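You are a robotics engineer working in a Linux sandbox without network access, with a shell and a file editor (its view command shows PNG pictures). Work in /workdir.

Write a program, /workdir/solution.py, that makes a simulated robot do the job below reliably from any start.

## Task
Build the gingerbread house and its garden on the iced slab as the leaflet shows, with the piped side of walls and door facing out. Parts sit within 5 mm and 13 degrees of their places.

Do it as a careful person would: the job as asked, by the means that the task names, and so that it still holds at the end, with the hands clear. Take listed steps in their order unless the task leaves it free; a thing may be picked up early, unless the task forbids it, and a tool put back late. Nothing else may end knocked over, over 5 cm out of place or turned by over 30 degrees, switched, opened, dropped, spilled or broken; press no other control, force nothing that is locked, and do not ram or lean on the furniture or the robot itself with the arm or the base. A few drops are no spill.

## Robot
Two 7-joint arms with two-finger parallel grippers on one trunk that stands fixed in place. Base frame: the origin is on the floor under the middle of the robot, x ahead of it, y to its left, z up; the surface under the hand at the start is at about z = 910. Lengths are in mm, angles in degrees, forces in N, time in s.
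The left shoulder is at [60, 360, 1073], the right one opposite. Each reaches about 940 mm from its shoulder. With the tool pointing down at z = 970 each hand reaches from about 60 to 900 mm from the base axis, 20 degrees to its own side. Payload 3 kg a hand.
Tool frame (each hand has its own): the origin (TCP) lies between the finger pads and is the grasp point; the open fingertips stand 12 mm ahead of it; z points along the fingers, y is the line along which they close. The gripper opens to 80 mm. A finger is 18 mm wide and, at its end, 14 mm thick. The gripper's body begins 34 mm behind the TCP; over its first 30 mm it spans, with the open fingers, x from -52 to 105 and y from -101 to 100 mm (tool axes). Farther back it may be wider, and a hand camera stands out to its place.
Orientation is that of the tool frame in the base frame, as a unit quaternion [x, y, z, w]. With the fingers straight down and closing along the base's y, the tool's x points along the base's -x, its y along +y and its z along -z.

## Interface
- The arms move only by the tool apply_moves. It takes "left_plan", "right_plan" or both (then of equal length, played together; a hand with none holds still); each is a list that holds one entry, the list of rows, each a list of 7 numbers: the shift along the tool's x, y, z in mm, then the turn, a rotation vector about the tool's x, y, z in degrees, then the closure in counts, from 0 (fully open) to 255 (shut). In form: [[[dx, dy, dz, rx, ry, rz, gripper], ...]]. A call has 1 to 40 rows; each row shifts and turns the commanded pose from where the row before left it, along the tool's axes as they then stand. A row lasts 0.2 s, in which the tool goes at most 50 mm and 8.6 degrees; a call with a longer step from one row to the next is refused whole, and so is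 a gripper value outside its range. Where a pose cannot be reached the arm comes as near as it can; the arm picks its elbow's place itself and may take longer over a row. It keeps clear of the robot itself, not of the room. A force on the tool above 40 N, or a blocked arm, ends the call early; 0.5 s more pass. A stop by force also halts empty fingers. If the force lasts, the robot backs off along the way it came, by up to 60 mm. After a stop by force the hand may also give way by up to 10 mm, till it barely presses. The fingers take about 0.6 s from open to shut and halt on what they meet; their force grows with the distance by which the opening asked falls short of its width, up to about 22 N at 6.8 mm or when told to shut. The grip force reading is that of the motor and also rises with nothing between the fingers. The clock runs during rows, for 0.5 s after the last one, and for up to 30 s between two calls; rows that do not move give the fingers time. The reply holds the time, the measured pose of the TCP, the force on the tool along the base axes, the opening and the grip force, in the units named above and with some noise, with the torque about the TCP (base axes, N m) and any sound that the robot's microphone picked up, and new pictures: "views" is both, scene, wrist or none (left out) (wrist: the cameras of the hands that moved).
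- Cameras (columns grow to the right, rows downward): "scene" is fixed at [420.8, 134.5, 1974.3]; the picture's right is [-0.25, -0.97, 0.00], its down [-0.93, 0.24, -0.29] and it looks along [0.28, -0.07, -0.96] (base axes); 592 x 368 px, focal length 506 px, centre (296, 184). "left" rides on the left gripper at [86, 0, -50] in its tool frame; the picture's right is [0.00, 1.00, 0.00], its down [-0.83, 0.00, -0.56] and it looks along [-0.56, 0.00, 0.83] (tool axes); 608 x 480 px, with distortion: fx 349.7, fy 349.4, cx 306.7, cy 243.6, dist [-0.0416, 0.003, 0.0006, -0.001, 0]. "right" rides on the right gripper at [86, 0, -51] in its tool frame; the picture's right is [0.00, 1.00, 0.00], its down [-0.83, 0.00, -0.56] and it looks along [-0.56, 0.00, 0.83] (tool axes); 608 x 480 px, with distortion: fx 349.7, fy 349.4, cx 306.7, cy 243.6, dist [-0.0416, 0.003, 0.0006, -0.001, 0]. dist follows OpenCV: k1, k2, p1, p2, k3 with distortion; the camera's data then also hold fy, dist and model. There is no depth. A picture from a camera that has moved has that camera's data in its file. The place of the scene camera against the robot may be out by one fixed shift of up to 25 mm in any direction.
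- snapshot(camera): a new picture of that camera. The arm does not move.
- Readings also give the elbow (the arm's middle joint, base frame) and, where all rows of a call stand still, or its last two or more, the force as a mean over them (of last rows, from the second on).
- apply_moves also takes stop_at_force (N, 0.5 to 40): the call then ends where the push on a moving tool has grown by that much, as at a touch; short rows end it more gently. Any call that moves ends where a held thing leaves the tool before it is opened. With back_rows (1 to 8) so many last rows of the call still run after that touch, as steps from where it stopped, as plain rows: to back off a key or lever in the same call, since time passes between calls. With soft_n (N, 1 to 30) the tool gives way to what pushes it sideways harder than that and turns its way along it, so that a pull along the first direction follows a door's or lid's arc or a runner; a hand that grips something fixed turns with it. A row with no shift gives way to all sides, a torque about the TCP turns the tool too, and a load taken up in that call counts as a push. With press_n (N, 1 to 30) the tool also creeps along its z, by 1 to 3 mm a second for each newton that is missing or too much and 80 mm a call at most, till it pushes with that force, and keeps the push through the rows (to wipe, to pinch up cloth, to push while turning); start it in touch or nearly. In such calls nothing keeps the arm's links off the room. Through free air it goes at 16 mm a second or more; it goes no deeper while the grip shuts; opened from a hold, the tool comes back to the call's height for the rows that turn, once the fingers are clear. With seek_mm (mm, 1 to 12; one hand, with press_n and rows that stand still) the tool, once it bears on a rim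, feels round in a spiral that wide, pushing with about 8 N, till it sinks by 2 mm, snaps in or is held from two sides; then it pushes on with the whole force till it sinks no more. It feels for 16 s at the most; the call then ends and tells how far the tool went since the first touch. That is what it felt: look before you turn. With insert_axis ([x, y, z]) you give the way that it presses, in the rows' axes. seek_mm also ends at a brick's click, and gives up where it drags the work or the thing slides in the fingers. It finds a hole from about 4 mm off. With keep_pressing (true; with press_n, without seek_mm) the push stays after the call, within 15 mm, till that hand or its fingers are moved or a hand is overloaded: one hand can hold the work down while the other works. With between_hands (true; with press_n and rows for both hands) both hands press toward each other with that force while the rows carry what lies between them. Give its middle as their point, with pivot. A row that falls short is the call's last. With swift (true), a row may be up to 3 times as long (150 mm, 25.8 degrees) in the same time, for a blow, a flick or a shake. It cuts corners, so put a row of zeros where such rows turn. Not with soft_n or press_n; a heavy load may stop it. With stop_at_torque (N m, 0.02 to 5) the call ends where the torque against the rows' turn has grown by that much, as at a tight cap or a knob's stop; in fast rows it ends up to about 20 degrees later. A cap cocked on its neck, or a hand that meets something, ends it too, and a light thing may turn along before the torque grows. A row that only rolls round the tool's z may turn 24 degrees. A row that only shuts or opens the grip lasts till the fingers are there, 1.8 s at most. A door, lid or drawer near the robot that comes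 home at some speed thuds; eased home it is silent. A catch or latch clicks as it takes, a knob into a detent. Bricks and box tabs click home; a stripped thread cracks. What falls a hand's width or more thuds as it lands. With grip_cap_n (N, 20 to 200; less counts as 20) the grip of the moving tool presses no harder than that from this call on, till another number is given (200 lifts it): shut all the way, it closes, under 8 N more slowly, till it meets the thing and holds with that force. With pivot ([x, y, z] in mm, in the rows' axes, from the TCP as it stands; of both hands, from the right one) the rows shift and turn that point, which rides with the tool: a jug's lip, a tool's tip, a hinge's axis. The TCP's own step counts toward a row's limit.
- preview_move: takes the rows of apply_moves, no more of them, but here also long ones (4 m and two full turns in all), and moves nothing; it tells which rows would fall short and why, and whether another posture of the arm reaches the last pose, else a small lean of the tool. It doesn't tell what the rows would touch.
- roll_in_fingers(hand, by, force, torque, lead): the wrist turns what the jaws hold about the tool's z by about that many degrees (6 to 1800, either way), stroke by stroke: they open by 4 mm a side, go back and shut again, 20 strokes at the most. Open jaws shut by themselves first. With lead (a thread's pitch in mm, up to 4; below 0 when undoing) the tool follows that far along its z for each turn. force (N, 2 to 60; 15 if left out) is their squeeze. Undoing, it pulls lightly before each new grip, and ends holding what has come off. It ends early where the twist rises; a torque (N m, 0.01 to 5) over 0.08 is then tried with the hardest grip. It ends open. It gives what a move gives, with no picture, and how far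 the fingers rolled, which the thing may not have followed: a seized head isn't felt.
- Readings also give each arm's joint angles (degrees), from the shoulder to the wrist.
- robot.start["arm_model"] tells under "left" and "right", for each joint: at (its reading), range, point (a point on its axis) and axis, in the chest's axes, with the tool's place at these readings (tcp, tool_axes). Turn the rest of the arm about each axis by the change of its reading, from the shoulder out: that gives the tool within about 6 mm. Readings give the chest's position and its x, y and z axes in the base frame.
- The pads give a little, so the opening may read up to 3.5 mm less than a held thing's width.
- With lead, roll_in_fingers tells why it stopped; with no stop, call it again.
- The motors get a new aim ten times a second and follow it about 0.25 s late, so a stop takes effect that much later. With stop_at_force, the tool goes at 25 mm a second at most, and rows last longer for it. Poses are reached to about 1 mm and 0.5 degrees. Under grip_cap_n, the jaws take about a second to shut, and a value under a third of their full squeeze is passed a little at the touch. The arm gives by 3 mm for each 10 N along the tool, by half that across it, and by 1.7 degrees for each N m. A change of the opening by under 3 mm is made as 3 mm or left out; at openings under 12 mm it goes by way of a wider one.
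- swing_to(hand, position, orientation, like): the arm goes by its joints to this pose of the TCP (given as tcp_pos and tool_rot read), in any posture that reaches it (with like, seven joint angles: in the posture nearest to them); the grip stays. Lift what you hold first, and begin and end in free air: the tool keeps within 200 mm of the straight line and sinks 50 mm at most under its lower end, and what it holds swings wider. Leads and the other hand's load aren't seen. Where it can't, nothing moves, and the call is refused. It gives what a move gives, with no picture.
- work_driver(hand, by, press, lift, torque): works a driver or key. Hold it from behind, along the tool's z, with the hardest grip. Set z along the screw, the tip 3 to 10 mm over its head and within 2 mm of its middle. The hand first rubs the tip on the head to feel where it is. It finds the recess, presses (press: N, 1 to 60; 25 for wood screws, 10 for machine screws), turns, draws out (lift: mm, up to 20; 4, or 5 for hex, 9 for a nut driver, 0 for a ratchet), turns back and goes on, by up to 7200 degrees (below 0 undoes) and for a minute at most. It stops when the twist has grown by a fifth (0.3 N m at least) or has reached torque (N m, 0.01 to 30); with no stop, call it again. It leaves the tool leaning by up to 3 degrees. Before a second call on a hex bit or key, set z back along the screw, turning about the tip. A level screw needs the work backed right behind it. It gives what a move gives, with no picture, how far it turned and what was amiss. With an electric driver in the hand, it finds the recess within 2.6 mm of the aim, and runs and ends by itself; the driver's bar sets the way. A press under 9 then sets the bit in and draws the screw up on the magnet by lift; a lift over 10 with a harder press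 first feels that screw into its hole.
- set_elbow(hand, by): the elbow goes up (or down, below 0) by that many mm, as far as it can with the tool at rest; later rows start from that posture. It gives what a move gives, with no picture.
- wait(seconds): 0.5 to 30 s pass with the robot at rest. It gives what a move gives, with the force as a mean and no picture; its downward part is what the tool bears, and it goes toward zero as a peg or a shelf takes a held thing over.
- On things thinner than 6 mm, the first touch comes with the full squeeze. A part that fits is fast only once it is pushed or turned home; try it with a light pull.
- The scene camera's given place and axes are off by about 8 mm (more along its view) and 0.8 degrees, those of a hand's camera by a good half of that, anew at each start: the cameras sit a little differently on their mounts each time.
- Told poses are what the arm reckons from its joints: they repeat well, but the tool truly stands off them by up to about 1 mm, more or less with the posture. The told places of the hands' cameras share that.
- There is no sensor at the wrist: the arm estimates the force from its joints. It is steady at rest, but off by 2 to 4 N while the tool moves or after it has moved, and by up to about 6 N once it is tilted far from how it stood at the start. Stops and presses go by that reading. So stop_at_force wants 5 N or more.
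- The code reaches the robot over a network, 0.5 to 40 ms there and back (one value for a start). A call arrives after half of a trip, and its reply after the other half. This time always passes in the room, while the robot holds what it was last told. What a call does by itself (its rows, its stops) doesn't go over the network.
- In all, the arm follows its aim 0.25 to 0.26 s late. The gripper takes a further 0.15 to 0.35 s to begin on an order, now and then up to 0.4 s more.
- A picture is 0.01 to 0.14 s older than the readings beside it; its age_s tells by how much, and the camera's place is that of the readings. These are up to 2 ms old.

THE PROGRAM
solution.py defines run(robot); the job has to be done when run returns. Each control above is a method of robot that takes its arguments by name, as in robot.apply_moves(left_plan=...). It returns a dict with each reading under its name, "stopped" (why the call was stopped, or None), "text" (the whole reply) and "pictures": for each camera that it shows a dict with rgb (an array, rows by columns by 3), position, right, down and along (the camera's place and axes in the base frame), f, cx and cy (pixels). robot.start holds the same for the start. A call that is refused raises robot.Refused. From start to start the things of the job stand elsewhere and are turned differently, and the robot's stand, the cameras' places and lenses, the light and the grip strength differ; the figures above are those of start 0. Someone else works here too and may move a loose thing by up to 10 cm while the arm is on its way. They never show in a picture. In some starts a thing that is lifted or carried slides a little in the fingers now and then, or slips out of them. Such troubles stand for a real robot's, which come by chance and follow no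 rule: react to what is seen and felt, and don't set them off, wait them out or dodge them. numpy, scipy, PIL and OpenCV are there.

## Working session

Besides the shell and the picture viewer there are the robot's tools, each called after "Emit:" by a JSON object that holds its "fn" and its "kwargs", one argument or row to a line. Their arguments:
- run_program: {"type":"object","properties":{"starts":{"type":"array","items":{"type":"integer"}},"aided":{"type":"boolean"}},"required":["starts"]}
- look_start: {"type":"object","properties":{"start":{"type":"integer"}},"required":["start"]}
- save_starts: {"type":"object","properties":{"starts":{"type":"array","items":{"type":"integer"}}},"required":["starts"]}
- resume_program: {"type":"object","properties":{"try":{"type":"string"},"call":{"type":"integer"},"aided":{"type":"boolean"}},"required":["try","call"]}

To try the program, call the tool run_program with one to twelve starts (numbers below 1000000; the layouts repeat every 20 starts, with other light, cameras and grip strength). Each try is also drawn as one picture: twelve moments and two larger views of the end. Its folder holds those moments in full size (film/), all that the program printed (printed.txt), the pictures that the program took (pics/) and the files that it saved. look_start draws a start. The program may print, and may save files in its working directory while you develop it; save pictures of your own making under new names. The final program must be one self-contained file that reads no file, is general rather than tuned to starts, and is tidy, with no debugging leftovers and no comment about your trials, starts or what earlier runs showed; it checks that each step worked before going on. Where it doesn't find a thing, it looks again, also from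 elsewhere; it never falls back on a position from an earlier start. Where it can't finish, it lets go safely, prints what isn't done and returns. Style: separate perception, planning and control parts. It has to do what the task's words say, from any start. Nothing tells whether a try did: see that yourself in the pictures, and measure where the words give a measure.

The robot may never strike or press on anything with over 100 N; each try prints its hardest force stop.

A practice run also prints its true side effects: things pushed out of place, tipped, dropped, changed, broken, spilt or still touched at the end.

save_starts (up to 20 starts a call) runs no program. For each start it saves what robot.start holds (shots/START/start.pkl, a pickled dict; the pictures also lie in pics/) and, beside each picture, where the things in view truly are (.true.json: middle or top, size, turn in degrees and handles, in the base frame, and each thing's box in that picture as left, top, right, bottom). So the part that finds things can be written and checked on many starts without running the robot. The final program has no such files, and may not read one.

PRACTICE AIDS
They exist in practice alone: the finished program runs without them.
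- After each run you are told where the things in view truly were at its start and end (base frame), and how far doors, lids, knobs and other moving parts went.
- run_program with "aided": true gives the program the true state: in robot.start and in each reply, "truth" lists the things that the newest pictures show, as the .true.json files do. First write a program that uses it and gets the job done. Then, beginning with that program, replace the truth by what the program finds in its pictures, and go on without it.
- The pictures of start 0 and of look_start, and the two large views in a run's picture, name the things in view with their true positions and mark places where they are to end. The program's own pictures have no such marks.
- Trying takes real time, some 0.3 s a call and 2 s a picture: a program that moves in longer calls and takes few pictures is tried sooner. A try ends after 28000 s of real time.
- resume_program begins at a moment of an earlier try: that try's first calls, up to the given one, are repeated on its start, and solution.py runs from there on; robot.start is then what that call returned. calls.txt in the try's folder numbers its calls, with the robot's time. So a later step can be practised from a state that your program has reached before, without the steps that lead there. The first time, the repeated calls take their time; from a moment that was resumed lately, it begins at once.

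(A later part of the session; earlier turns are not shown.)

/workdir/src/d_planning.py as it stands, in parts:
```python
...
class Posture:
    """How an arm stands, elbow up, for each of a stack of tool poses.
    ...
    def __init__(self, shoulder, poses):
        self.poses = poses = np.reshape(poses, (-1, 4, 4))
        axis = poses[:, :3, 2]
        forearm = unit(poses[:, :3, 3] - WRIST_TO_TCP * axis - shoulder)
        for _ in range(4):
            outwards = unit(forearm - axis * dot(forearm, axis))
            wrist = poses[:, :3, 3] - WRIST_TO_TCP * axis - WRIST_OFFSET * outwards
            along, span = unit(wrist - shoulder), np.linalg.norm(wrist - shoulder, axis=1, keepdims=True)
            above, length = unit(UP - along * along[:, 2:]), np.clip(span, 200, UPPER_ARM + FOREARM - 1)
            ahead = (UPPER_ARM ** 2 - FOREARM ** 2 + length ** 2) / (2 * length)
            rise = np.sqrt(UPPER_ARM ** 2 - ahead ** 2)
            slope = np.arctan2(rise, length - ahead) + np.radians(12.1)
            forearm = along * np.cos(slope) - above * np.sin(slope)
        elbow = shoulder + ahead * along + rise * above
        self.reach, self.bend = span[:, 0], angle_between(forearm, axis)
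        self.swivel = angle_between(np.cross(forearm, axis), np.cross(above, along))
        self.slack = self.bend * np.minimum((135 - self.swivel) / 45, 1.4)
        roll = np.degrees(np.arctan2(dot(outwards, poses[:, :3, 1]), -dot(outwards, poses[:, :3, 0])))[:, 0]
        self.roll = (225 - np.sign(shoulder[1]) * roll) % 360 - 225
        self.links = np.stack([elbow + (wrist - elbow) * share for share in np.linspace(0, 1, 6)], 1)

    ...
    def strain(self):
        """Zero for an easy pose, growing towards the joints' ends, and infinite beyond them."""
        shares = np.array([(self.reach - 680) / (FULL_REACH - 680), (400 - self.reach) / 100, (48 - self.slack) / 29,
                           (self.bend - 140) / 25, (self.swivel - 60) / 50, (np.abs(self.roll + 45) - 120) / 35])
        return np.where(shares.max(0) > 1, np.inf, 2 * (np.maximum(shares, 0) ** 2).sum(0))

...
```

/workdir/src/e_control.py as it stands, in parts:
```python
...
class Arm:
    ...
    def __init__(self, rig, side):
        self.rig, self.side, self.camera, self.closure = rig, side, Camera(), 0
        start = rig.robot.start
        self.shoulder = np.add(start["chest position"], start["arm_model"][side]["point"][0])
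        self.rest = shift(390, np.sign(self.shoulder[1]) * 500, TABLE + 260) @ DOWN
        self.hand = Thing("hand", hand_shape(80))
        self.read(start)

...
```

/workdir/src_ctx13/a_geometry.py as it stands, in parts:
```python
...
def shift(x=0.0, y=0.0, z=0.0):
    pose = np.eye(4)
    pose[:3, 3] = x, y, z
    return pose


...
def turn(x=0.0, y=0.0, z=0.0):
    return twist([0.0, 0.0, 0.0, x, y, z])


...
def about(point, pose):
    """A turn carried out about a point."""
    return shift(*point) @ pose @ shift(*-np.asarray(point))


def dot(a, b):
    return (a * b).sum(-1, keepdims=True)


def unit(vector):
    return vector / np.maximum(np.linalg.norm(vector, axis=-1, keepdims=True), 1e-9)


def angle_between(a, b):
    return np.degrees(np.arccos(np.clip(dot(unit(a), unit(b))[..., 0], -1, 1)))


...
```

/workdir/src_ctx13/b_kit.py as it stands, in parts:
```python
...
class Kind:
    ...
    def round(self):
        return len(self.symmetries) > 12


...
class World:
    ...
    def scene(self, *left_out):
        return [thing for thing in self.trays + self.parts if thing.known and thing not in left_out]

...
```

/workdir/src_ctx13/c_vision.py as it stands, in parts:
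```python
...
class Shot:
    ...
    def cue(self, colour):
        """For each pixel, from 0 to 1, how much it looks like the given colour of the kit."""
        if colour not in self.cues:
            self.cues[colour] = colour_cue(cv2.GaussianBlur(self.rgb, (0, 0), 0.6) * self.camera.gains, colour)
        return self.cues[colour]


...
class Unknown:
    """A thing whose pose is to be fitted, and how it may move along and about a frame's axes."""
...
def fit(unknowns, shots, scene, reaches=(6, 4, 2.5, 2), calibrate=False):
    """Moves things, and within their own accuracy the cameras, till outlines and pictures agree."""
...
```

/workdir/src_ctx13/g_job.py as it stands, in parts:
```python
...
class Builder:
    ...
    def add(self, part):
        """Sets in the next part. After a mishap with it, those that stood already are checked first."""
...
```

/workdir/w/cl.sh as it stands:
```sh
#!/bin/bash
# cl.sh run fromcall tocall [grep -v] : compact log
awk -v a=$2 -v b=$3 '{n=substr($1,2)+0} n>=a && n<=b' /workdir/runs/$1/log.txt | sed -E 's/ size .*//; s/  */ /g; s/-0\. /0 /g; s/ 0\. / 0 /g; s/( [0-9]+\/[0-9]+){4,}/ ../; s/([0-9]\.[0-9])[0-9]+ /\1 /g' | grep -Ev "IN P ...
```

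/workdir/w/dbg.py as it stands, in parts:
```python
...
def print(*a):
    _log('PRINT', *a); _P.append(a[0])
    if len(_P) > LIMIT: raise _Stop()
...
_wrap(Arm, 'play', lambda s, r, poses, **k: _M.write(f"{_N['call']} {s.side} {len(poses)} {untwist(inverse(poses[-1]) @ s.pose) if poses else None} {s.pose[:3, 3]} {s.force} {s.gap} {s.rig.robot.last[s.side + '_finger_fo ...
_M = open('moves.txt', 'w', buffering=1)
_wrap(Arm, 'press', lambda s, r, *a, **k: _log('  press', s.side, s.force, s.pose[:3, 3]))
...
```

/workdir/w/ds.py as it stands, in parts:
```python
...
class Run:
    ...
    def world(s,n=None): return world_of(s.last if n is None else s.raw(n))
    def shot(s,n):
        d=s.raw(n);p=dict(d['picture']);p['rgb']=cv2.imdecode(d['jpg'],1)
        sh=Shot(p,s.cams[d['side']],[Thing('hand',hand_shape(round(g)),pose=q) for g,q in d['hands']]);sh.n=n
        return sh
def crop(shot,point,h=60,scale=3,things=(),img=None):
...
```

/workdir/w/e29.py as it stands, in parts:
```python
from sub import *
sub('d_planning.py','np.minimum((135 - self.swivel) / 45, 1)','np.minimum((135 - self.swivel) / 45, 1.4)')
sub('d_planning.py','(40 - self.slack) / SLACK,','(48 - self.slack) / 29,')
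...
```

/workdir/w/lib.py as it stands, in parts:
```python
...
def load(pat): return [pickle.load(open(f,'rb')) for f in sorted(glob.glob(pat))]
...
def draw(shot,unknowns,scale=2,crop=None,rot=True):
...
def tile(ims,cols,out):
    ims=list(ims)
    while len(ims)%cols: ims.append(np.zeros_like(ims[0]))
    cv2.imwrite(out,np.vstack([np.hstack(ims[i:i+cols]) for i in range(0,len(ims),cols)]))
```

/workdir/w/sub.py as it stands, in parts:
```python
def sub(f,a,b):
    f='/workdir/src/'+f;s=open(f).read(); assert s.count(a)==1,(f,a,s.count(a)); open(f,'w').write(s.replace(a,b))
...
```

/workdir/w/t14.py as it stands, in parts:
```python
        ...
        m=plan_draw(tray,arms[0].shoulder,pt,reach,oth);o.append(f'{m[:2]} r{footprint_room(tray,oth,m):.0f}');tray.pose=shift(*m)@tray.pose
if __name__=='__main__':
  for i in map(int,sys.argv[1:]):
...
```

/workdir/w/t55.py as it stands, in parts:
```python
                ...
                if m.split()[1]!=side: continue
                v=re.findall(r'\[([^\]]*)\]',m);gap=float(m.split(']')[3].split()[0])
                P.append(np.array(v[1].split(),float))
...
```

```bash
cd /workdir/w; cat > e30.py <<'E'
from sub import *
sub('d_planning.py','''        self.reach, self.bend = span[:, 0], angle_between(forearm, axis)
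''','''        self.reach, self.bend = span[:, 0], np.degrees(np.arctan2(dot(forearm, outwards), dot(forearm, axis)))[:, 0]
''')
sub('d_planning.py','self.slack = self.bend * np.minimum((135 - self.swivel) / 45, 1.4)','self.slack = self.bend * np.clip((135 - self.swivel) / 45, 0.2, 1.4)')
sub('d_planning.py','(48 - self.slack) / 29,','(48 - self.slack) / 32,')
E
python e30.py; cat > t41.py <<'E'
from lib import *
import re
def fk(m,q,chest):
    T=np.eye(4)
    for a,p,ax,x in zip(m['at'],m['point'],m['axis'],q): T=T@about(p,turn(*(unit(np.array(ax))*(x-a))))
    P=shift(*m['tcp']);P[:3,:3]=np.array(m['tool_axes']).T;u,_,v=np.linalg.svd(P[:3,:3]);P[:3,:3]=u@v
    return shift(*chest)@T@P
def rows():
    for f in sorted(glob.glob('/workdir/runs/0[23]*/moves.txt')):
        st=sorted(glob.glob(f.replace('moves.txt','st0*.pkl')))
        if not st: continue
        s=pickle.load(open(st[0],'rb'))['start']
        for l in open(f):
            m=re.findall(r'\[([^\]]*)\]',l)
            if len(m)<4 or int(l.split()[2])<8: continue
            j=[int(x) for x in m[3].split()]
            if len(j)!=7: continue
            side=l.split()[1];P=fk(s['arm_model'][side],j,s['chest position'])
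            yield f.split('/')[-2],int(l.split()[0]),side,j,P,np.add(s['chest position'],s['arm_model'][side]['point'][0])
if __name__=='__main__':
    R=[]
    for run,n,side,j,P,sh in rows():
        p=Posture(sh,P);R.append([*j,p.bend[0],p.swivel[0],p.roll[0],p.slack[0]])
        if (p.slack[0]<24 or j[5]<12) and len(sys.argv)>1: print(run,n,side,j,np.round(R[-1][7:]))
    R=np.array(R);ok=R[:,5]>25
    for a,b in ((R[:,5],R[:,7]),(np.abs(R[:,4]),R[:,8]),(R[:,6],R[:,9])): print(np.percentile((a-b)[ok],[.1,1,10,50,90,99,99.9]))
E
python t41.py v | awk '!s[$1 int($2/25)]++' | cut -c1-120
```

```text
023_start122 93 right [17, -8, -30, 156, -13, 0, 6] [ -5.  25. -86.  -7.]
023_start131 97 right [1, -17, 8, 159, -87, 9, -77] [ 10.  73. -57.  14.]
023_start131 102 right [0, -3, 8, 148, -113, 12, -53] [ 11.  97. -35.   9.]
023_start131 139 right [-6, 13, 39, 131, 79, 2, -94] [   4.   52. -133.    6.]
023_start139 89 right [-3, -18, -11, 165, 0, 4, -6] [ -1.  22. -68.  -2.]
024_start126 589 right [-7, 29, 22, 102, -56, 19, -123] [  13.   32. -127.   18.]
024_start128 460 right [4, 22, 10, 112, -51, 14, -122] [  12.   34. -114.   16.]
027_start123 511 right [-28, 42, 76, 122, -132, 72, 119] [  44.  115. -222.   20.]
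027_start123 535 right [-52, 53, 86, 125, -164, 56, 119] [  40.  158. -194.    8.]
027_start129 434 right [-11, 18, 23, 118, -59, 12, -120] [  6.  17. -98.   8.]
027_start134 466 right [-3, 18, 15, 117, -55, 12, -121] [   8.   25. -103.   11.]
027_start136 56 right [6, -12, -2, 161, -10, 0, 9] [-6. 38. 78. -9.]
027_start136 583 left [131, -51, -103, 118, 25, -3, -46] [ 34.  98. -87.  28.]
027_start136 600 left [120, -53, -97, 127, 23, -4, -48] [ 38. 100. -91.  30.]
028_start140 480 right [4, 16, 10, 118, -58, 18, -108] [  16.   49. -102.   23.]
028_start149 431 right [-7, 18, 19, 118, -56, 12, -122] [   7.   21. -104.   10.]
035_start130 1570 right [-11, -1, 14, 148, -99, 26, -50] [ 26.  97. -46.  22.]
035_start137 573 right [19, 31, 42, 116, 65, 7, 78] [22. 82. 62. 26.]
035_start137 598 right [73, 33, -44, 111, -54, 9, 94] [ 25.  79. 112.  31.]
035_start137 633 right [72, 32, -43, 110, -60, 10, 99] [ 25.  81. 114.  30.]
035_start137 1116 right [7, 22, 6, 111, -48, 14, -122] [  13.   36. -114.   18.]
035_start145 61 right [24, 4, 1, 142, -95, 19, -58] [ 18.  89. -49.  19.]
035_start145 91 right [7, 4, 22, 142, -107, 30, -46] [ 29. 105. -42.  19.]
035_start145 699 right [-8, 21, 22, 113, -59, 17, -114] [  12.   36. -109.   17.]
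035_start145 704 right [-4, 31, 18, 105, -64, 17, -111] [  11.   35. -102.   15.]
036_start151 182 right [19, -17, -9, 159, -94, 13, -74] [  9.  75. -52.  12.]
036_start151 204 right [78, -43, -66, 160, -102, 47, -81] [  9.  73. -53.  13.]
036_start151 225 right [86, -41, -82, 149, -88, 25, -208] [ -7.   2. -25. -10.]
036_start151 255 right [87, -48, -83, 149, -92, 31, -208] [ -8.   1. -31. -11.]
036_start151 1214 left [-14, 19, 49, 122, -90, 19, -208] [   1.   38. -167.    2.]
036_start151 1275 left [0, 15, 33, 122, -89, 13, -208] [  -1.   37. -161.   -1.]
036_start151 1340 left [-10, 18, 45, 122, -89, 16, -209] [  -2.   31. -161.   -2.]
036_start151 1372 left [10, 13, 10, 114, -159, -14, -210] [ -12.    9. -165.  -17.]
036_start151 1394 left [6, 14, 14, 112, -163, -18, -210] [  -9.    6. -140.  -13.]
036_start151 1412 left [12, 14, 8, 109, -165, -22, -208] [  -4.    3. -106.   -5.]
036_start151 1442 left [27, 15, -8, 104, -165, -29, -207] [  8.   5. -39.  11.]
036_start151 1462 left [29, 16, -11, 101, -165, -33, -208] [ 12.  11. -28.  17.]
036_start151 1475 left [29, 16, -11, 101, -163, -33, -209] [ 12.  13. -30.  17.]
036_start152 678 right [-13, 9, 2, 130, 89, 19, 70] [19. 83. 60. 22.]
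036_start152 702 right [67, 38, -48, 86, 163, -33, 34] [  29.   73. -107.   41.]
[-6.6  -2.93 -0.12  0.06  1.77 10.57 35.99]
[-25.91 -13.84  -1.25   2.56  13.75  30.47  41.76]
[-29.03 -12.95  -4.91   0.24   7.25  28.24  40.65]
```

```bash
cd /workdir/w; cat > e31.py <<'E'
from sub import *
sub('d_planning.py','np.degrees(np.arctan2(dot(forearm, outwards), dot(forearm, axis)))[:, 0]','angle_between(forearm, axis) * np.sign(dot(forearm, outwards)[:, 0])')
E
python e31.py; python t41.py v | awk '!s[$1 int($2/25)]++' | cut -c1-120 | head -22;  export OMP_NUM_THREADS=1 OPENBLAS_NUM_THREADS=1; (python t40.py gum > o1.txt 2>&1; python t40.py 0 5 6 > o3.txt &  python t40.py 7 8 9 11 14 > o2.txt 2>&1; wait); grep -v "1\.  *\]" o1.txt; cat o3.txt o2.txt
```

```text
023_start122 93 right [17, -8, -30, 156, -13, 0, 6] [-11.  25. -86. -15.]
023_start131 97 right [1, -17, 8, 159, -87, 9, -77] [ 12.  73. -57.  17.]
023_start131 102 right [0, -3, 8, 148, -113, 12, -53] [ 13.  97. -35.  11.]
023_start131 139 right [-6, 13, 39, 131, 79, 2, -94] [  13.   52. -133.   18.]
023_start139 89 right [-3, -18, -11, 165, 0, 4, -6] [-10.  22. -68. -14.]
024_start126 589 right [-7, 29, 22, 102, -56, 19, -123] [  13.   32. -127.   19.]
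024_start128 460 right [4, 22, 10, 112, -51, 14, -122] [  13.   34. -114.   18.]
027_start123 511 right [-28, 42, 76, 122, -132, 72, 119] [  44.  115. -222.   20.]
027_start123 535 right [-52, 53, 86, 125, -164, 56, 119] [  40.  158. -194.    8.]
027_start129 434 right [-11, 18, 23, 118, -59, 12, -120] [ 11.  17. -98.  16.]
027_start134 466 right [-3, 18, 15, 117, -55, 12, -121] [  12.   25. -103.   16.]
027_start136 56 right [6, -12, -2, 161, -10, 0, 9] [-10.  38.  78. -15.]
027_start136 583 left [131, -51, -103, 118, 25, -3, -46] [ 34.  98. -87.  28.]
027_start136 600 left [120, -53, -97, 127, 23, -4, -48] [ 38. 100. -91.  30.]
028_start140 480 right [4, 16, 10, 118, -58, 18, -108] [  17.   49. -102.   23.]
028_start149 431 right [-7, 18, 19, 118, -56, 12, -122] [  11.   21. -104.   16.]
035_start130 1570 right [-11, -1, 14, 148, -99, 26, -50] [ 26.  97. -46.  22.]
035_start137 573 right [19, 31, 42, 116, 65, 7, 78] [23. 82. 62. 27.]
035_start137 598 right [73, 33, -44, 111, -54, 9, 94] [ 25.  79. 112.  31.]
035_start137 633 right [72, 32, -43, 110, -60, 10, 99] [ 26.  81. 114.  31.]
035_start137 1116 right [7, 22, 6, 111, -48, 14, -122] [  13.   36. -114.   19.]
035_start145 61 right [24, 4, 1, 142, -95, 19, -58] [ 19.  89. -49.  19.]
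023_start122 red gumdrop [ 581.46 -444.9   919.98] [-0.99  0.1  -0.04] r9.9[32,36,45]
023_start122 yellow gumdrop [ 639.04 -211.49  920.5 ] [ 0.    1.   -0.02] r7.8[92,26,24]
023_start131 red gumdrop [ 514.71 -251.77  920.77] [-0.99  0.15  0.04] l8.0
023_start131 yellow gumdrop [654.88 -14.09 920.03] [0.12 0.98 0.13] l6.9
023_start139 green gumdrop [ 518.36 -461.94  919.91] [-0.99  0.13  0.01] r11.6[33,38,74]
024_start126 yellow gumdrop [572.42 -89.94 922.15] [ 0. -0.  1.] r1.4
027_start136 green gumdrop [ 557.39 -304.84  919.72] [-1.   -0.08 -0.03] l9.0
028_start140 yellow gumdrop [ 595.3  -412.43  919.7 ] [-0.18 -0.98 -0.  ] r5.4
035_start137 yellow gumdrop [853.09 -16.01 921.97] [-0. -0.  1.] r3.0
035_start138 yellow gumdrop [529.04  95.32 922.21] [0. 0. 1.] r2.4
035_start145 red gumdrop [ 525.9  -128.44  921.09] [-0.99  0.12  0.03] r6.1[22,24,52]
0 l1.6 l0.0 l0.0 l0.0 r0.0 l4.1 r1.8 r5.3[21,22,97] r9.2 l0.2 l1.2 r5.6 r4.4 r2.6 l0.5 l1.0 r0.9 r0.2
5 l1.4 l0.0 l0.0 l0.0 r0.0 l4.2 r1.8 r5.7[19,19,100] r9.0 l2.8 l1.2 r5.7 r4.4 r2.6 l0.5 l1.0 r1.0 r0.3
6 park r6.4 l2.0 l0.0 l0.0 l0.0 r0.0 l4.2 r1.8 r5.8[18,20,103] l9.2 l0.9 l1.2 r5.7 r4.4 r2.6 l0.4 l1.0 r1.0 r0.3
7 l1.0 l0.0 l0.0 l0.1 r0.0 l4.2 r1.7 r5.7[17,17,100] r8.9 l0.6 l1.2 r5.6 r4.4 r2.6 l0.5 l1.0 r0.9 r0.2
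8 park r3.3 l1.1 l0.0 l0.0 l0.0 r0.0 l4.1 r1.8 r5.9[18,18,101] l9.1 l0.3 l1.2 r5.7 r4.4 r2.6 l0.4 l1.0 r1.0 r0.3
9 l0.9 l0.0 l0.0 l0.1 r0.0 l4.2 r1.6 l6.6 r8.8 l0.0 l1.2 r5.6 r4.4 r2.6 l0.5 l1.0 r0.9 r0.2
11 park r5.0 l0.5 l0.0 l0.0 l0.0 r0.7 l5.2 r2.8 l3.2 l11.0 l0.5 l1.2 r6.5 r5.0 r2.9 l0.2 l1.0 l1.0 r1.1
14 l1.1 l0.0 l0.0 l0.1 r0.0 l4.2 r1.7 r7.5[19,19,82]ROLL r8.7 l0.0 l1.2 r5.6 r4.4 r2.6 l0.4 l1.0 r1.0 r0.3
```

```bash
cd /workdir; W=250 w/cl.sh 036_start151 545 712 "measured|holds" | head -60
```

```text
[546 140s] feel right short 1.4 [-0.7 0.6 1.5]
[557 141s] ===== set in the door
[561 142s] recognise [131, 132] door 0.1 .. [657.5 406.7 937.67] x [-0.9 -0.0 0.1 ] z [0.0 0.2 0.97] belief-truth [-21.4 -1.2 4.67]
[571 146s] recognise [135, 136, 137] door 0.6 .. [678.3 408. 932.89] x [ 0 0. -1.] z [0.9 0.1 0 ] belief-truth [-0.6 0 -0.11]
[571 154s] recognise [135, 136, 137] door 0.6 .. [678.3 407.9 933.02] x [ 0.0 0 -1. ] z [0.9 0.1 0.01] belief-truth [-0.6 -0.0 0.02]
[571 156s] plan door NONE
[571 158s] plan door NONE
[571 160s] plan door | left g3.8 c3.8 gap50 at[-11.6 0 18.53] z[-0.2 -0.0 -0.97] | left g3.8 c0.5 gap50 at[-11.6 0 18.53] z[-0.2 -0.0 -0.96]
[573 161s] PRINT Setback (set in the door): it is no longer where it was.
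[573 161s] ===== set in the door
[579 164s] recognise [139, 140, 141] door 0.6 .. [678.3 407.9 933.09] x [ 0 0. -1.] z [0.9 0.1 0 ] belief-truth [-0.6 -0.0 0.09]
[579 172s] recognise [139, 140, 141] door 0.6 .. [678.1 407.9 933.25] x [ 0.0 0.0 -1. ] z [0.9 0.1 0.01] belief-truth [-0.8 -0.0 0.25]
[601 182s] recognise [148, 149, 150] door 0.7 .. [678.3 408.0 932.69] x [ 0.0 0 -1. ] z [0.9 0.1 0.01] belief-truth [-0.6 0.0 -0.31]
[601 190s] recognise [148, 149, 150] door 0.7 .. [678.3 408.0 932.64] x [ 0.0 0 -1. ] z [0.9 0.1 0.01] belief-truth [-0.6 0.0 -0.36]
[601 192s] plan door NONE
[601 194s] plan door NONE
[601 196s] plan door NONE
[601 198s] plan door NONE
[601 200s] SHOVE door left [678.5 408.3 948.19] [0 0 -1.] [-50. 0.0 0 ] 3
[607 200s] TEXT ["stopped in row 9 (left hand): the force on the tool changed by as much as was asked; the commanded pose now lies on the row's line, as far along as the tool got"]
[607 200s] feel left short 4.0 [-0.7 -0.7 0.4]
[608 200s] feel left short 0.3 [-0.4 -1.1 0.1]
[609 200s] feel left short 0.1 [-0.5 -1.3 -0.1]
[621 204s] recognise [154, 155, 156] door 0.7 .. [654.3 409.2 932.52] x [ 0 0.0 -1. ] z [0.9 0.1 0 ] belief-truth [ 0.3 0.2 -0.48]
[621 205s] plan door NONE
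[621 208s] plan door NONE
[621 210s] plan door NONE
[621 212s] plan door NONE
[621 213s] SHOVE door left [654.5 409.5 948.04] [ 0 0. -1.] [-28.9 7.8 0 ] 3
[627 214s] TEXT ["stopped in row 9 (left hand): the force on the tool changed by as much as was asked; the commanded pose now lies on the row's line, as far along as the tool got"]
[627 214s] feel left short 4.3 [ 0 -1. 0.1]
[628 214s] feel left short 0.7 [-0.8 -1.8 2.7]
[629 214s] feel left short 0.0 [-0.7 -1.8 2.8]
[641 218s] recognise [160, 161, 162] door 0.7 .. [636.1 414.6 932.61] x [0 0.0 -1. ] z [ 0.9 0.1 0 ] belief-truth [ 0.1 -0.3 -0.39]
[641 227s] recognise [160, 161, 162] door 0.7 .. [636.2 414.6 932.58] x [-0.0 0.0 -1. ] z [ 0.9 0.1 -0.01] belief-truth [ 0.2 -0.3 -0.42]
[641 229s] plan door NONE
[641 231s] plan door NONE
[641 234s] plan door NONE
[641 236s] plan door NONE
[641 238s] SHOVE door left [636.5 415.0 948.12] [ 0 0. -1.] [-8.6 5.0 0 ] 3
[647 238s] TEXT ["stopped in row 9 (left hand): the force on the tool changed by as much as was asked; the commanded pose now lies on the row's line, as far along as the tool got"]
[647 238s] feel left short 4.2 [-0.7 -0.2 0.7]
[648 238s] feel left short 0.7 [-0.8 -1.4 -1.1]
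[649 238s] feel left short 0.2 [-0.8 -1.3 -1. ]
[661 242s] recognise [166, 167, 168] door 0.6 .. [633.8 416.7 932.52] x [-0.0 0.0 -1. ] z [ 0.9 0.1 -0.01] belief-truth [-0.1 -0.3 -0.48]
[661 250s] recognise [166, 167, 168] door 0.6 .. [633.9 416.7 932.61] x [-0.0 0.0 -1. ] z [ 0.9 0.1 -0.01] belief-truth [-0.0 -0.2 -0.39]
[661 252s] plan door NONE
[661 255s] plan door NONE
[661 257s] plan door NONE
[661 259s] plan door NONE
[661 261s] SHOVE door left [634.0 417. 948.14] [ 0 0. -1.] [-9.6 2.6 0 ] 3
[667 262s] TEXT ["stopped in row 9 (left hand): the force on the tool changed by as much as was asked; the commanded pose now lies on the row's line, as far along as the tool got"]
[667 262s] feel left short 4.0 [-1.2 -1. 0.3]
[668 262s] feel left short 0.5 [-1.1 -1.5 0 ]
[669 262s] feel left short 0.1 [-1.2 -1.5 0.1]
[681 265s] recognise [172, 173, 174] door 0.7 .. [624.7 419.3 932.7 ] x [-0.0 0 -1. ] z [ 0.9 0.1 -0.01] belief-truth [-0.2 0.3 -0.3 ]
[681 267s] plan door NONE
[681 269s] plan door NONE
[681 271s] plan door NONE
[681 273s] plan door NONE
```

```bash
cd /workdir/w; cat v.py; grep -n "fit \[13[5-8]" ../runs/036_start151/log.txt | tail -3 | cut -c1-200; python v.py 036_start151 door 135 136 137 138
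```

```text
"v.py RUN part n1 n2 ... [-h half] : crops round a part in saved shots"
from ds import *
a=sys.argv[1:];h=70
if '-h' in a: i=a.index('-h');h=int(a[i+1]);del a[i:i+2]
r=Run(a[0]);ims=[]
for n in a[2:]:
    n,_,m=n.partition(':');w=r.world(int(m or n));p=[t for t in [*w.parts,w.slab,w.rack,w.board] if t.name==a[1]][0]
    ims.append(cv2.resize(crop(r.shot(int(n)),p.middle,h,3,[p]),(400,400),interpolation=cv2.INTER_AREA))
tile(ims,min(len(ims),4),'/workdir/pics/v.png')
260:[573 161s]   fit [135, 136, 137, 138] door 57/78+25/77+95/121+11/43 d[-0.27 -0.    0.41  0.18 -0.37 -0.  ]
```

View /workdir/pics/v.png

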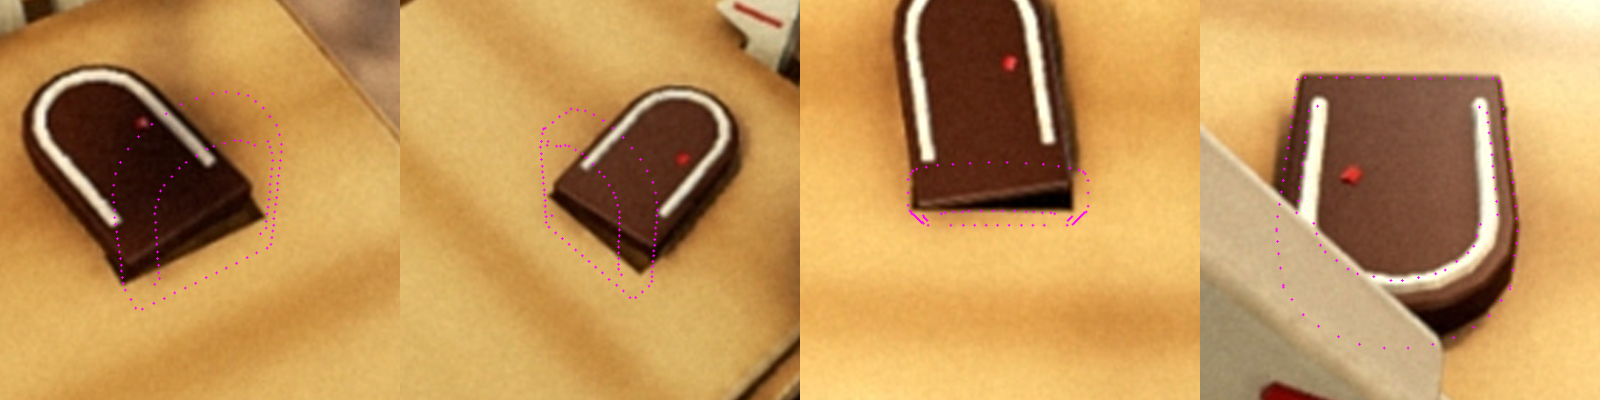

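```bash
cd /workdir/w; cat > v3.py <<'E'
"v3.py RUN part worldshot shots : refits, shows cue and matches"
from ds import *
a=sys.argv[1:];h=90
if '-h' in a: i=a.index('-h');h=int(a[i+1]);del a[i:i+2]
r=Run(a[0]);w=r.world(int(a[2]));p=[t for t in w.parts if t.name==a[1]][0];shots=[r.shot(int(n)) for n in a[3:]]
u=Unknown(p,[3,3,3,3,3,5]);fit([u],shots,w.scene(),(5,3,2));ims=[]
for s in shots:
    print(s.n,[(m.colour,m.matched,len(m.local),m.expected) for m in u.matches if m.shot is s])
    ims.append(cv2.resize(draw(s,[u],3,(p.middle,3*h)),(400,400),interpolation=cv2.INTER_AREA))
for s in shots: ims.append(cv2.resize(crop(s,p.middle,h,3,[],s.cue(p.colours[0])),(400,400),interpolation=cv2.INTER_AREA))
tile(ims,len(shots),'/workdir/pics/v.png')
E
python v3.py 036_start151 door 138 135 136 137 138; W=250 ./cl.sh 036_start153 375 470 "measured|holds" | head -40; grep -E "fit .*door" ../runs/036_start153/log.txt | awk '{n=substr($1,2)+0} n>=380 && n<=470' | cut -c1-150
```

```text
135 [('cocoa', 34, 35, 44), ('piping', 25, 25, 38)]
136 [('cocoa', 12, 27, 46), ('piping', 14, 14, 33)]
137 [('cocoa', 37, 58, 63), ('piping', 58, 58, 58)]
138 [('cocoa', 10, 10, 27), ('piping', 3, 3, 15)]
[375 102s] recognise [117, 118, 119] door 0.6 .. [686.4 320.0 946.75] x [ 0.9 0.1 0 ] z [ 0 0 1.] belief-truth [ 0.4 -0.9 -0.25]
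[375 110s] recognise [117, 118, 119] door 0.6 .. [686.5 320.0 946.61] x [ 0.9 0.1 0 ] z [ 0 0 1.] belief-truth [ 0.5 -0.9 -0.39]
[375 112s] plan door | left g3.0 c0.3 gap50 at[-7.5 0 27. ] z[ 0.2 0.0 -0.97] | left g3.0 c1.3 gap50 at[-7.5 0 27. ] z[ 0.2 0 -0.97]
[381 113s] feel left short 0.7 [-1.6 -1.2 1.3]
[390 113s] DROP at [670.6 237.5 985.38]
[391 113s] PRINT Setback (lowering the door): forced drop.
[395 113s] PRINT Setback (set in the door): it slipped out of the fingers.
[395 113s] ===== set in the door
[401 117s] recognise [122, 123, 124] door 0.2 .. [666.5 240.9 933.6 ] x [0.9 0.2 0.22] z [-0.2 -0.0 0.97] belief-truth [-10.4 -7.0 -4.4 ]
[401 125s] recognise [122, 123, 124] door 0.4 .. [686.4 251.4 929.06] x [ 0.2 -0.5 0.78] z [0.0 0.8 0.56] belief-truth [ 9.4 3.4 -8.94]
[413 131s] recognise [128, 129, 130] door 0.3 .. [686.3 250.5 931.52] x [ 0.0 -0.1 0.98] z [0.1 0.9 0.14] belief-truth [ 9.3 2.5 -6.48]
[413 139s] recognise [128, 129, 130] door 0.7 .. [677.4 247.1 937.34] x [ 0.9 0.0 -0.27] z [0.1 0.8 0.48] belief-truth [ 0.4 -0.8 -0.66]
[432 149s] recognise [137, 138, 139] door 0.7 .. [677.4 247.0 937.07] x [ 0.9 0.0 -0.27] z [0.1 0.8 0.47] belief-truth [ 0.4 -0.9 -0.93]
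[432 156s] recognise [137, 138, 139] door 0.7 .. [677.4 247.0 937.04] x [ 0.9 0.0 -0.27] z [0.1 0.8 0.47] belief-truth [ 0.4 -0.9 -0.96]
[432 158s] plan door NONE
[432 161s] plan door | left g3.0 c0.0 gap25 at[ 0 -12.2 26.96] z[-0.2 -0.0 -0.96] | left g3.0 c0.0 gap25 at[ 0 -12.2 26.96] z[-0.6 -0.6 -0.49]
[434 161s] PRINT Setback (set in the door): it is no longer where it was.
[434 161s] ===== set in the door
[440 164s] recognise [141, 142, 143] door 0.7 .. [677.3 247.1 937.24] x [ 0.9 0.0 -0.27] z [0.1 0.8 0.47] belief-truth [ 0.3 -0.8 -0.76]
[440 172s] recognise [141, 142, 143] door 0.7 .. [677.3 247.1 937.23] x [ 0.9 0.0 -0.27] z [0.1 0.8 0.47] belief-truth [ 0.3 -0.8 -0.77]
[462 182s] recognise [150, 151, 152] door 0.7 .. [677.4 247.0 937.31] x [ 0.9 0.0 -0.27] z [0.1 0.8 0.47] belief-truth [ 0.4 -0.9 -0.69]
[462 184s] plan door NONE
[462 187s] plan door | left g3.0 c0.0 gap25 at[ 0 -12.2 26.94] z[-0.2 -0.0 -0.96] | left g3.0 c0.0 gap25 at[ 0 -12.2 26.94] z[-0.6 -0.6 -0.49]
[464 187s] PRINT Setback (set in the door): it is no longer where it was.
[464 187s] PRINT FAILED set in the door
[464 187s] ===== set in the right roof panel
[468 188s] recognise [154, 155] right roof panel 0.8 627/722 64/264 [ 838.2 -201.5 944. ] x [1. 0.0 0.01] z [-0.0 0 1. ] belief-truth [ 0.2 0.4 0 ]
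[468 190s] plan right roof panel | right g1.6 c0.4 gap36 at[ 0.9 -1.5 23.76] z[ 0.1 -0.2 -0.96] | right g1.6 c0.9 gap36 at[ 0.9 -1.5 23.76] z[ 0.1 0.4 -0.9 ]
[434 161s]   fit [137, 138, 139, 140] door 57/91+54/85+58/67+9/38 d[-0.18 -0.09  0.32  0.06 -0.07  0.02]
[464 187s]   fit [150, 151, 152, 153] door 61/88+55/84+58/67+9/38 d[-0.19 -0.05  0.26  0.12 -0.04  0.09]
```

View /workdir/pics/v.png

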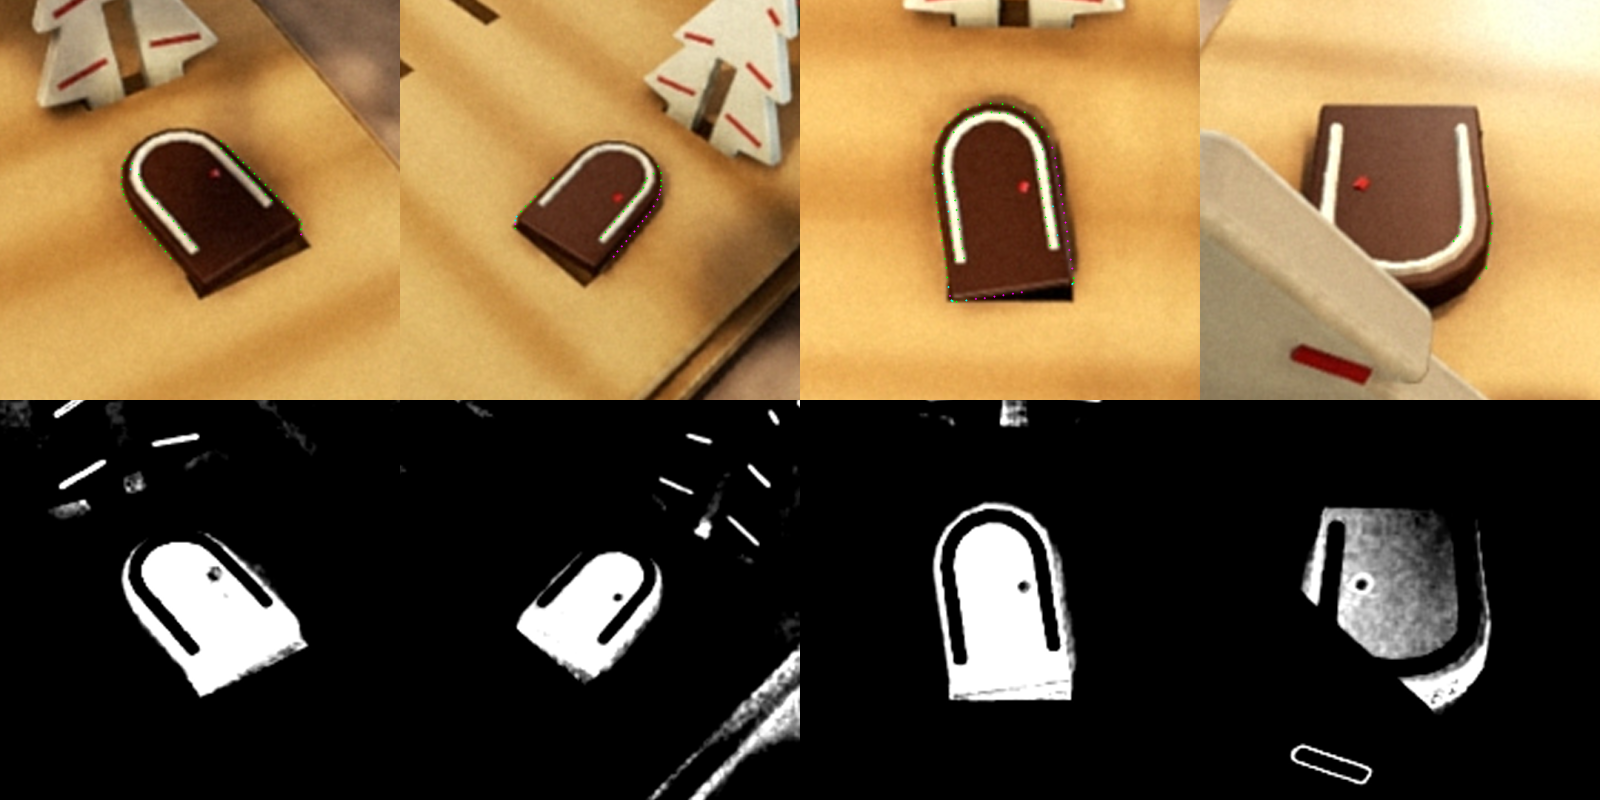

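```bash
cd /workdir; for r in runs/02[3-9]* runs/03[56]*; do echo -n "$(basename $r): "; grep -E "recognise .* door " $r/log.txt | head -1 | sed -E 's/.*recognise (\[[^]]*\]) door ([0-9.]+).*/\1 \2/' | tr '\n' ' '; grep -E " fit \[[0-9]+, [0-9]+, [0-9]+(, [0-9]+)?\] door" $r/log.txt | head -1 | sed -E 's/.*door ([^ ]*) .*/\1/' | tr '\n' ' '; grep -E " fit \[[0-9]+, [0-9]+\] door .* slab" $r/log.txt | head -5 | sed -E 's/.*door ([^ ]*) .*/\1/' | tr '\n' ' '; echo; done
```

```text
023_start122: [125, 126] 0.79 41/52+63/77+25/44 32/35+30/31 32/34+29/35 1/5+0/0 0/1+0/0 18/20+0/0 
023_start131: [112, 113] 0.83 65/77+53/68+41/45 33/35+19/25 30/33+19/25 0/0+0/0 0/0+0/0 14/15+0/0 
023_start139: [109, 110] 0.86 34/48+92/96+27/45 32/34+32/34 34/34+29/36 0/2+0/0 0/0+0/0 6/7+0/0 
024_start121: [104, 105] 0.84 40/53+74/81+26/44 30/36+26/26 32/33+25/25 1/2+0/0 0/0+0/0 5/10+0/0 
024_start123: 
024_start126: [140, 141] 0.84 56/67+65/77+39/44 18/19+28/28 10/10+28/28 4/4+0/0 0/0+0/0 27/28+0/0 
024_start128: [106, 107] 0.82 45/64+71/78+31/44 17/20+27/27 15/16+22/27 3/5+0/0 0/1+0/0 33/34+0/0 
025_start128: 
026_start128: 
027_start123: [97, 98] 0.85 44/59+76/81+38/44 26/26+33/33 25/25+36/36 13/13+0/0 11/13+0/0 7/7+0/0 
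027_start129: [97, 98] 0.78 57/73+60/77+40/44 28/29+28/28 26/26+31/31 10/11+0/0 8/8+0/0 11/12+0/0 
027_start134: [102, 103] 0.74 38/64+66/79+38/44 27/30+26/26 29/30+26/26 16/20+0/0 9/9+0/0 12/15+0/0 
027_start135: [142, 143] 0.85 37/53+73/77+25/44 30/30+31/31 28/28+34/34 2/2+0/0 8/11+0/0 20/20+0/0 
027_start136: [132, 133] 0.87 52/67+72/77+38/44 30/34+29/29 30/33+25/30 0/2+0/0 0/1+0/0 16/21+0/0 
028_start140: [109, 110] 0.84 42/53+69/81+37/43 20/21+30/30 15/16+30/30 5/5+0/0 0/1+0/0 30/35+0/0 
028_start143: [101, 102] 0.76 44/64+66/81+39/44 30/30+33/33 27/27+36/36 14/16+0/0 15/17+0/0 7/10+0/0 
028_start144: [136, 137] 0.87 49/66+75/76+33/42 16/19+30/30 14/16+33/33 3/5+0/0 0/1+0/0 29/33+0/0 
028_start149: [99, 100] 0.81 55/68+63/77+26/44 18/19+26/26 16/17+20/25 5/5+0/0 0/0+0/0 29/29+0/0 
028_start155: [104, 105] 0.70 35/53+56/77+23/45 30/34+29/29 23/28+30/30 0/1+0/0 0/0+0/0 6/8+0/0 
029_start140: 
035_start130: [209, 210] 0.00 66/79+63/78+72/90+40/44 19/20+27/27 16/17+27/27 5/5+0/0 0/1+0/0 28/34+0/0 
035_start132: [122, 123] 0.82 54/69+60/71+27/44 
035_start137: [134, 135] 0.81 59/68+57/77+26/44 31/32+9/59 30/30+33/60 15/28+8/46 31/66+13/54 30/30+33/60 
035_start138: [156, 157] 0.88 67/77+66/77+39/44 31/34+25/25 33/33+26/26 0/0+0/0 0/1+0/0 24/24+0/0 
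035_start145: [118, 119] 0.72 52/66+51/77+40/43 4/22+18/30 2/13+10/24 5/8+4/13 1/15+11/23 2/22+22/30 
036_start150: [173, 174] 0.72 52/69+54/78+39/44 12/19+31/31 6/10+33/33 5/6+0/0 0/0+0/0 25/26+0/0 
036_start151: [131, 132] 0.18 57/78+25/77+95/121+11/43 
036_start152: [120, 121] 0.60 49/67+53/76+40/70+35/42 28/31+33/33 27/29+36/36 5/8+0/0 4/6+0/0 5/6+0/0 
036_start153: [113, 114] 0.55 46/67+58/77+38/70+40/44 grep: runs/029_start140/log.txt: No such file or directory
grep: runs/029_start140/log.txt: No such file or directory
grep: runs/029_start140/log.txt: No such file or directory
```

```bash
cd /workdir/w; python v3.py 036_start153 door 120 117 118 119 120 -h 55; cp ../pics/v.png a.png; python v3.py 028_start155 door 106 104 105 106 -h 55; python - <<'E'
import cv2,numpy as np
a=cv2.imread('a.png');b=cv2.imread('../pics/v.png');b=np.hstack([b,np.zeros((800,400,3),'u1')]);cv2.imwrite('../pics/v.png',np.vstack([a,b]))
E
```

```text
117 [('cocoa', 23, 24, 41), ('piping', 23, 23, 26)]
118 [('cocoa', 31, 33, 41), ('piping', 28, 28, 36)]
119 [('cocoa', 32, 36, 44), ('piping', 6, 6, 26)]
120 [('cocoa', 40, 44, 44), ('piping', 0, 0, 0)]
104 [('cocoa', 26, 29, 31), ('piping', 21, 21, 22)]
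105 [('cocoa', 34, 36, 41), ('piping', 29, 29, 36)]
106 [('cocoa', 39, 44, 44), ('piping', 0, 0, 0)]
```

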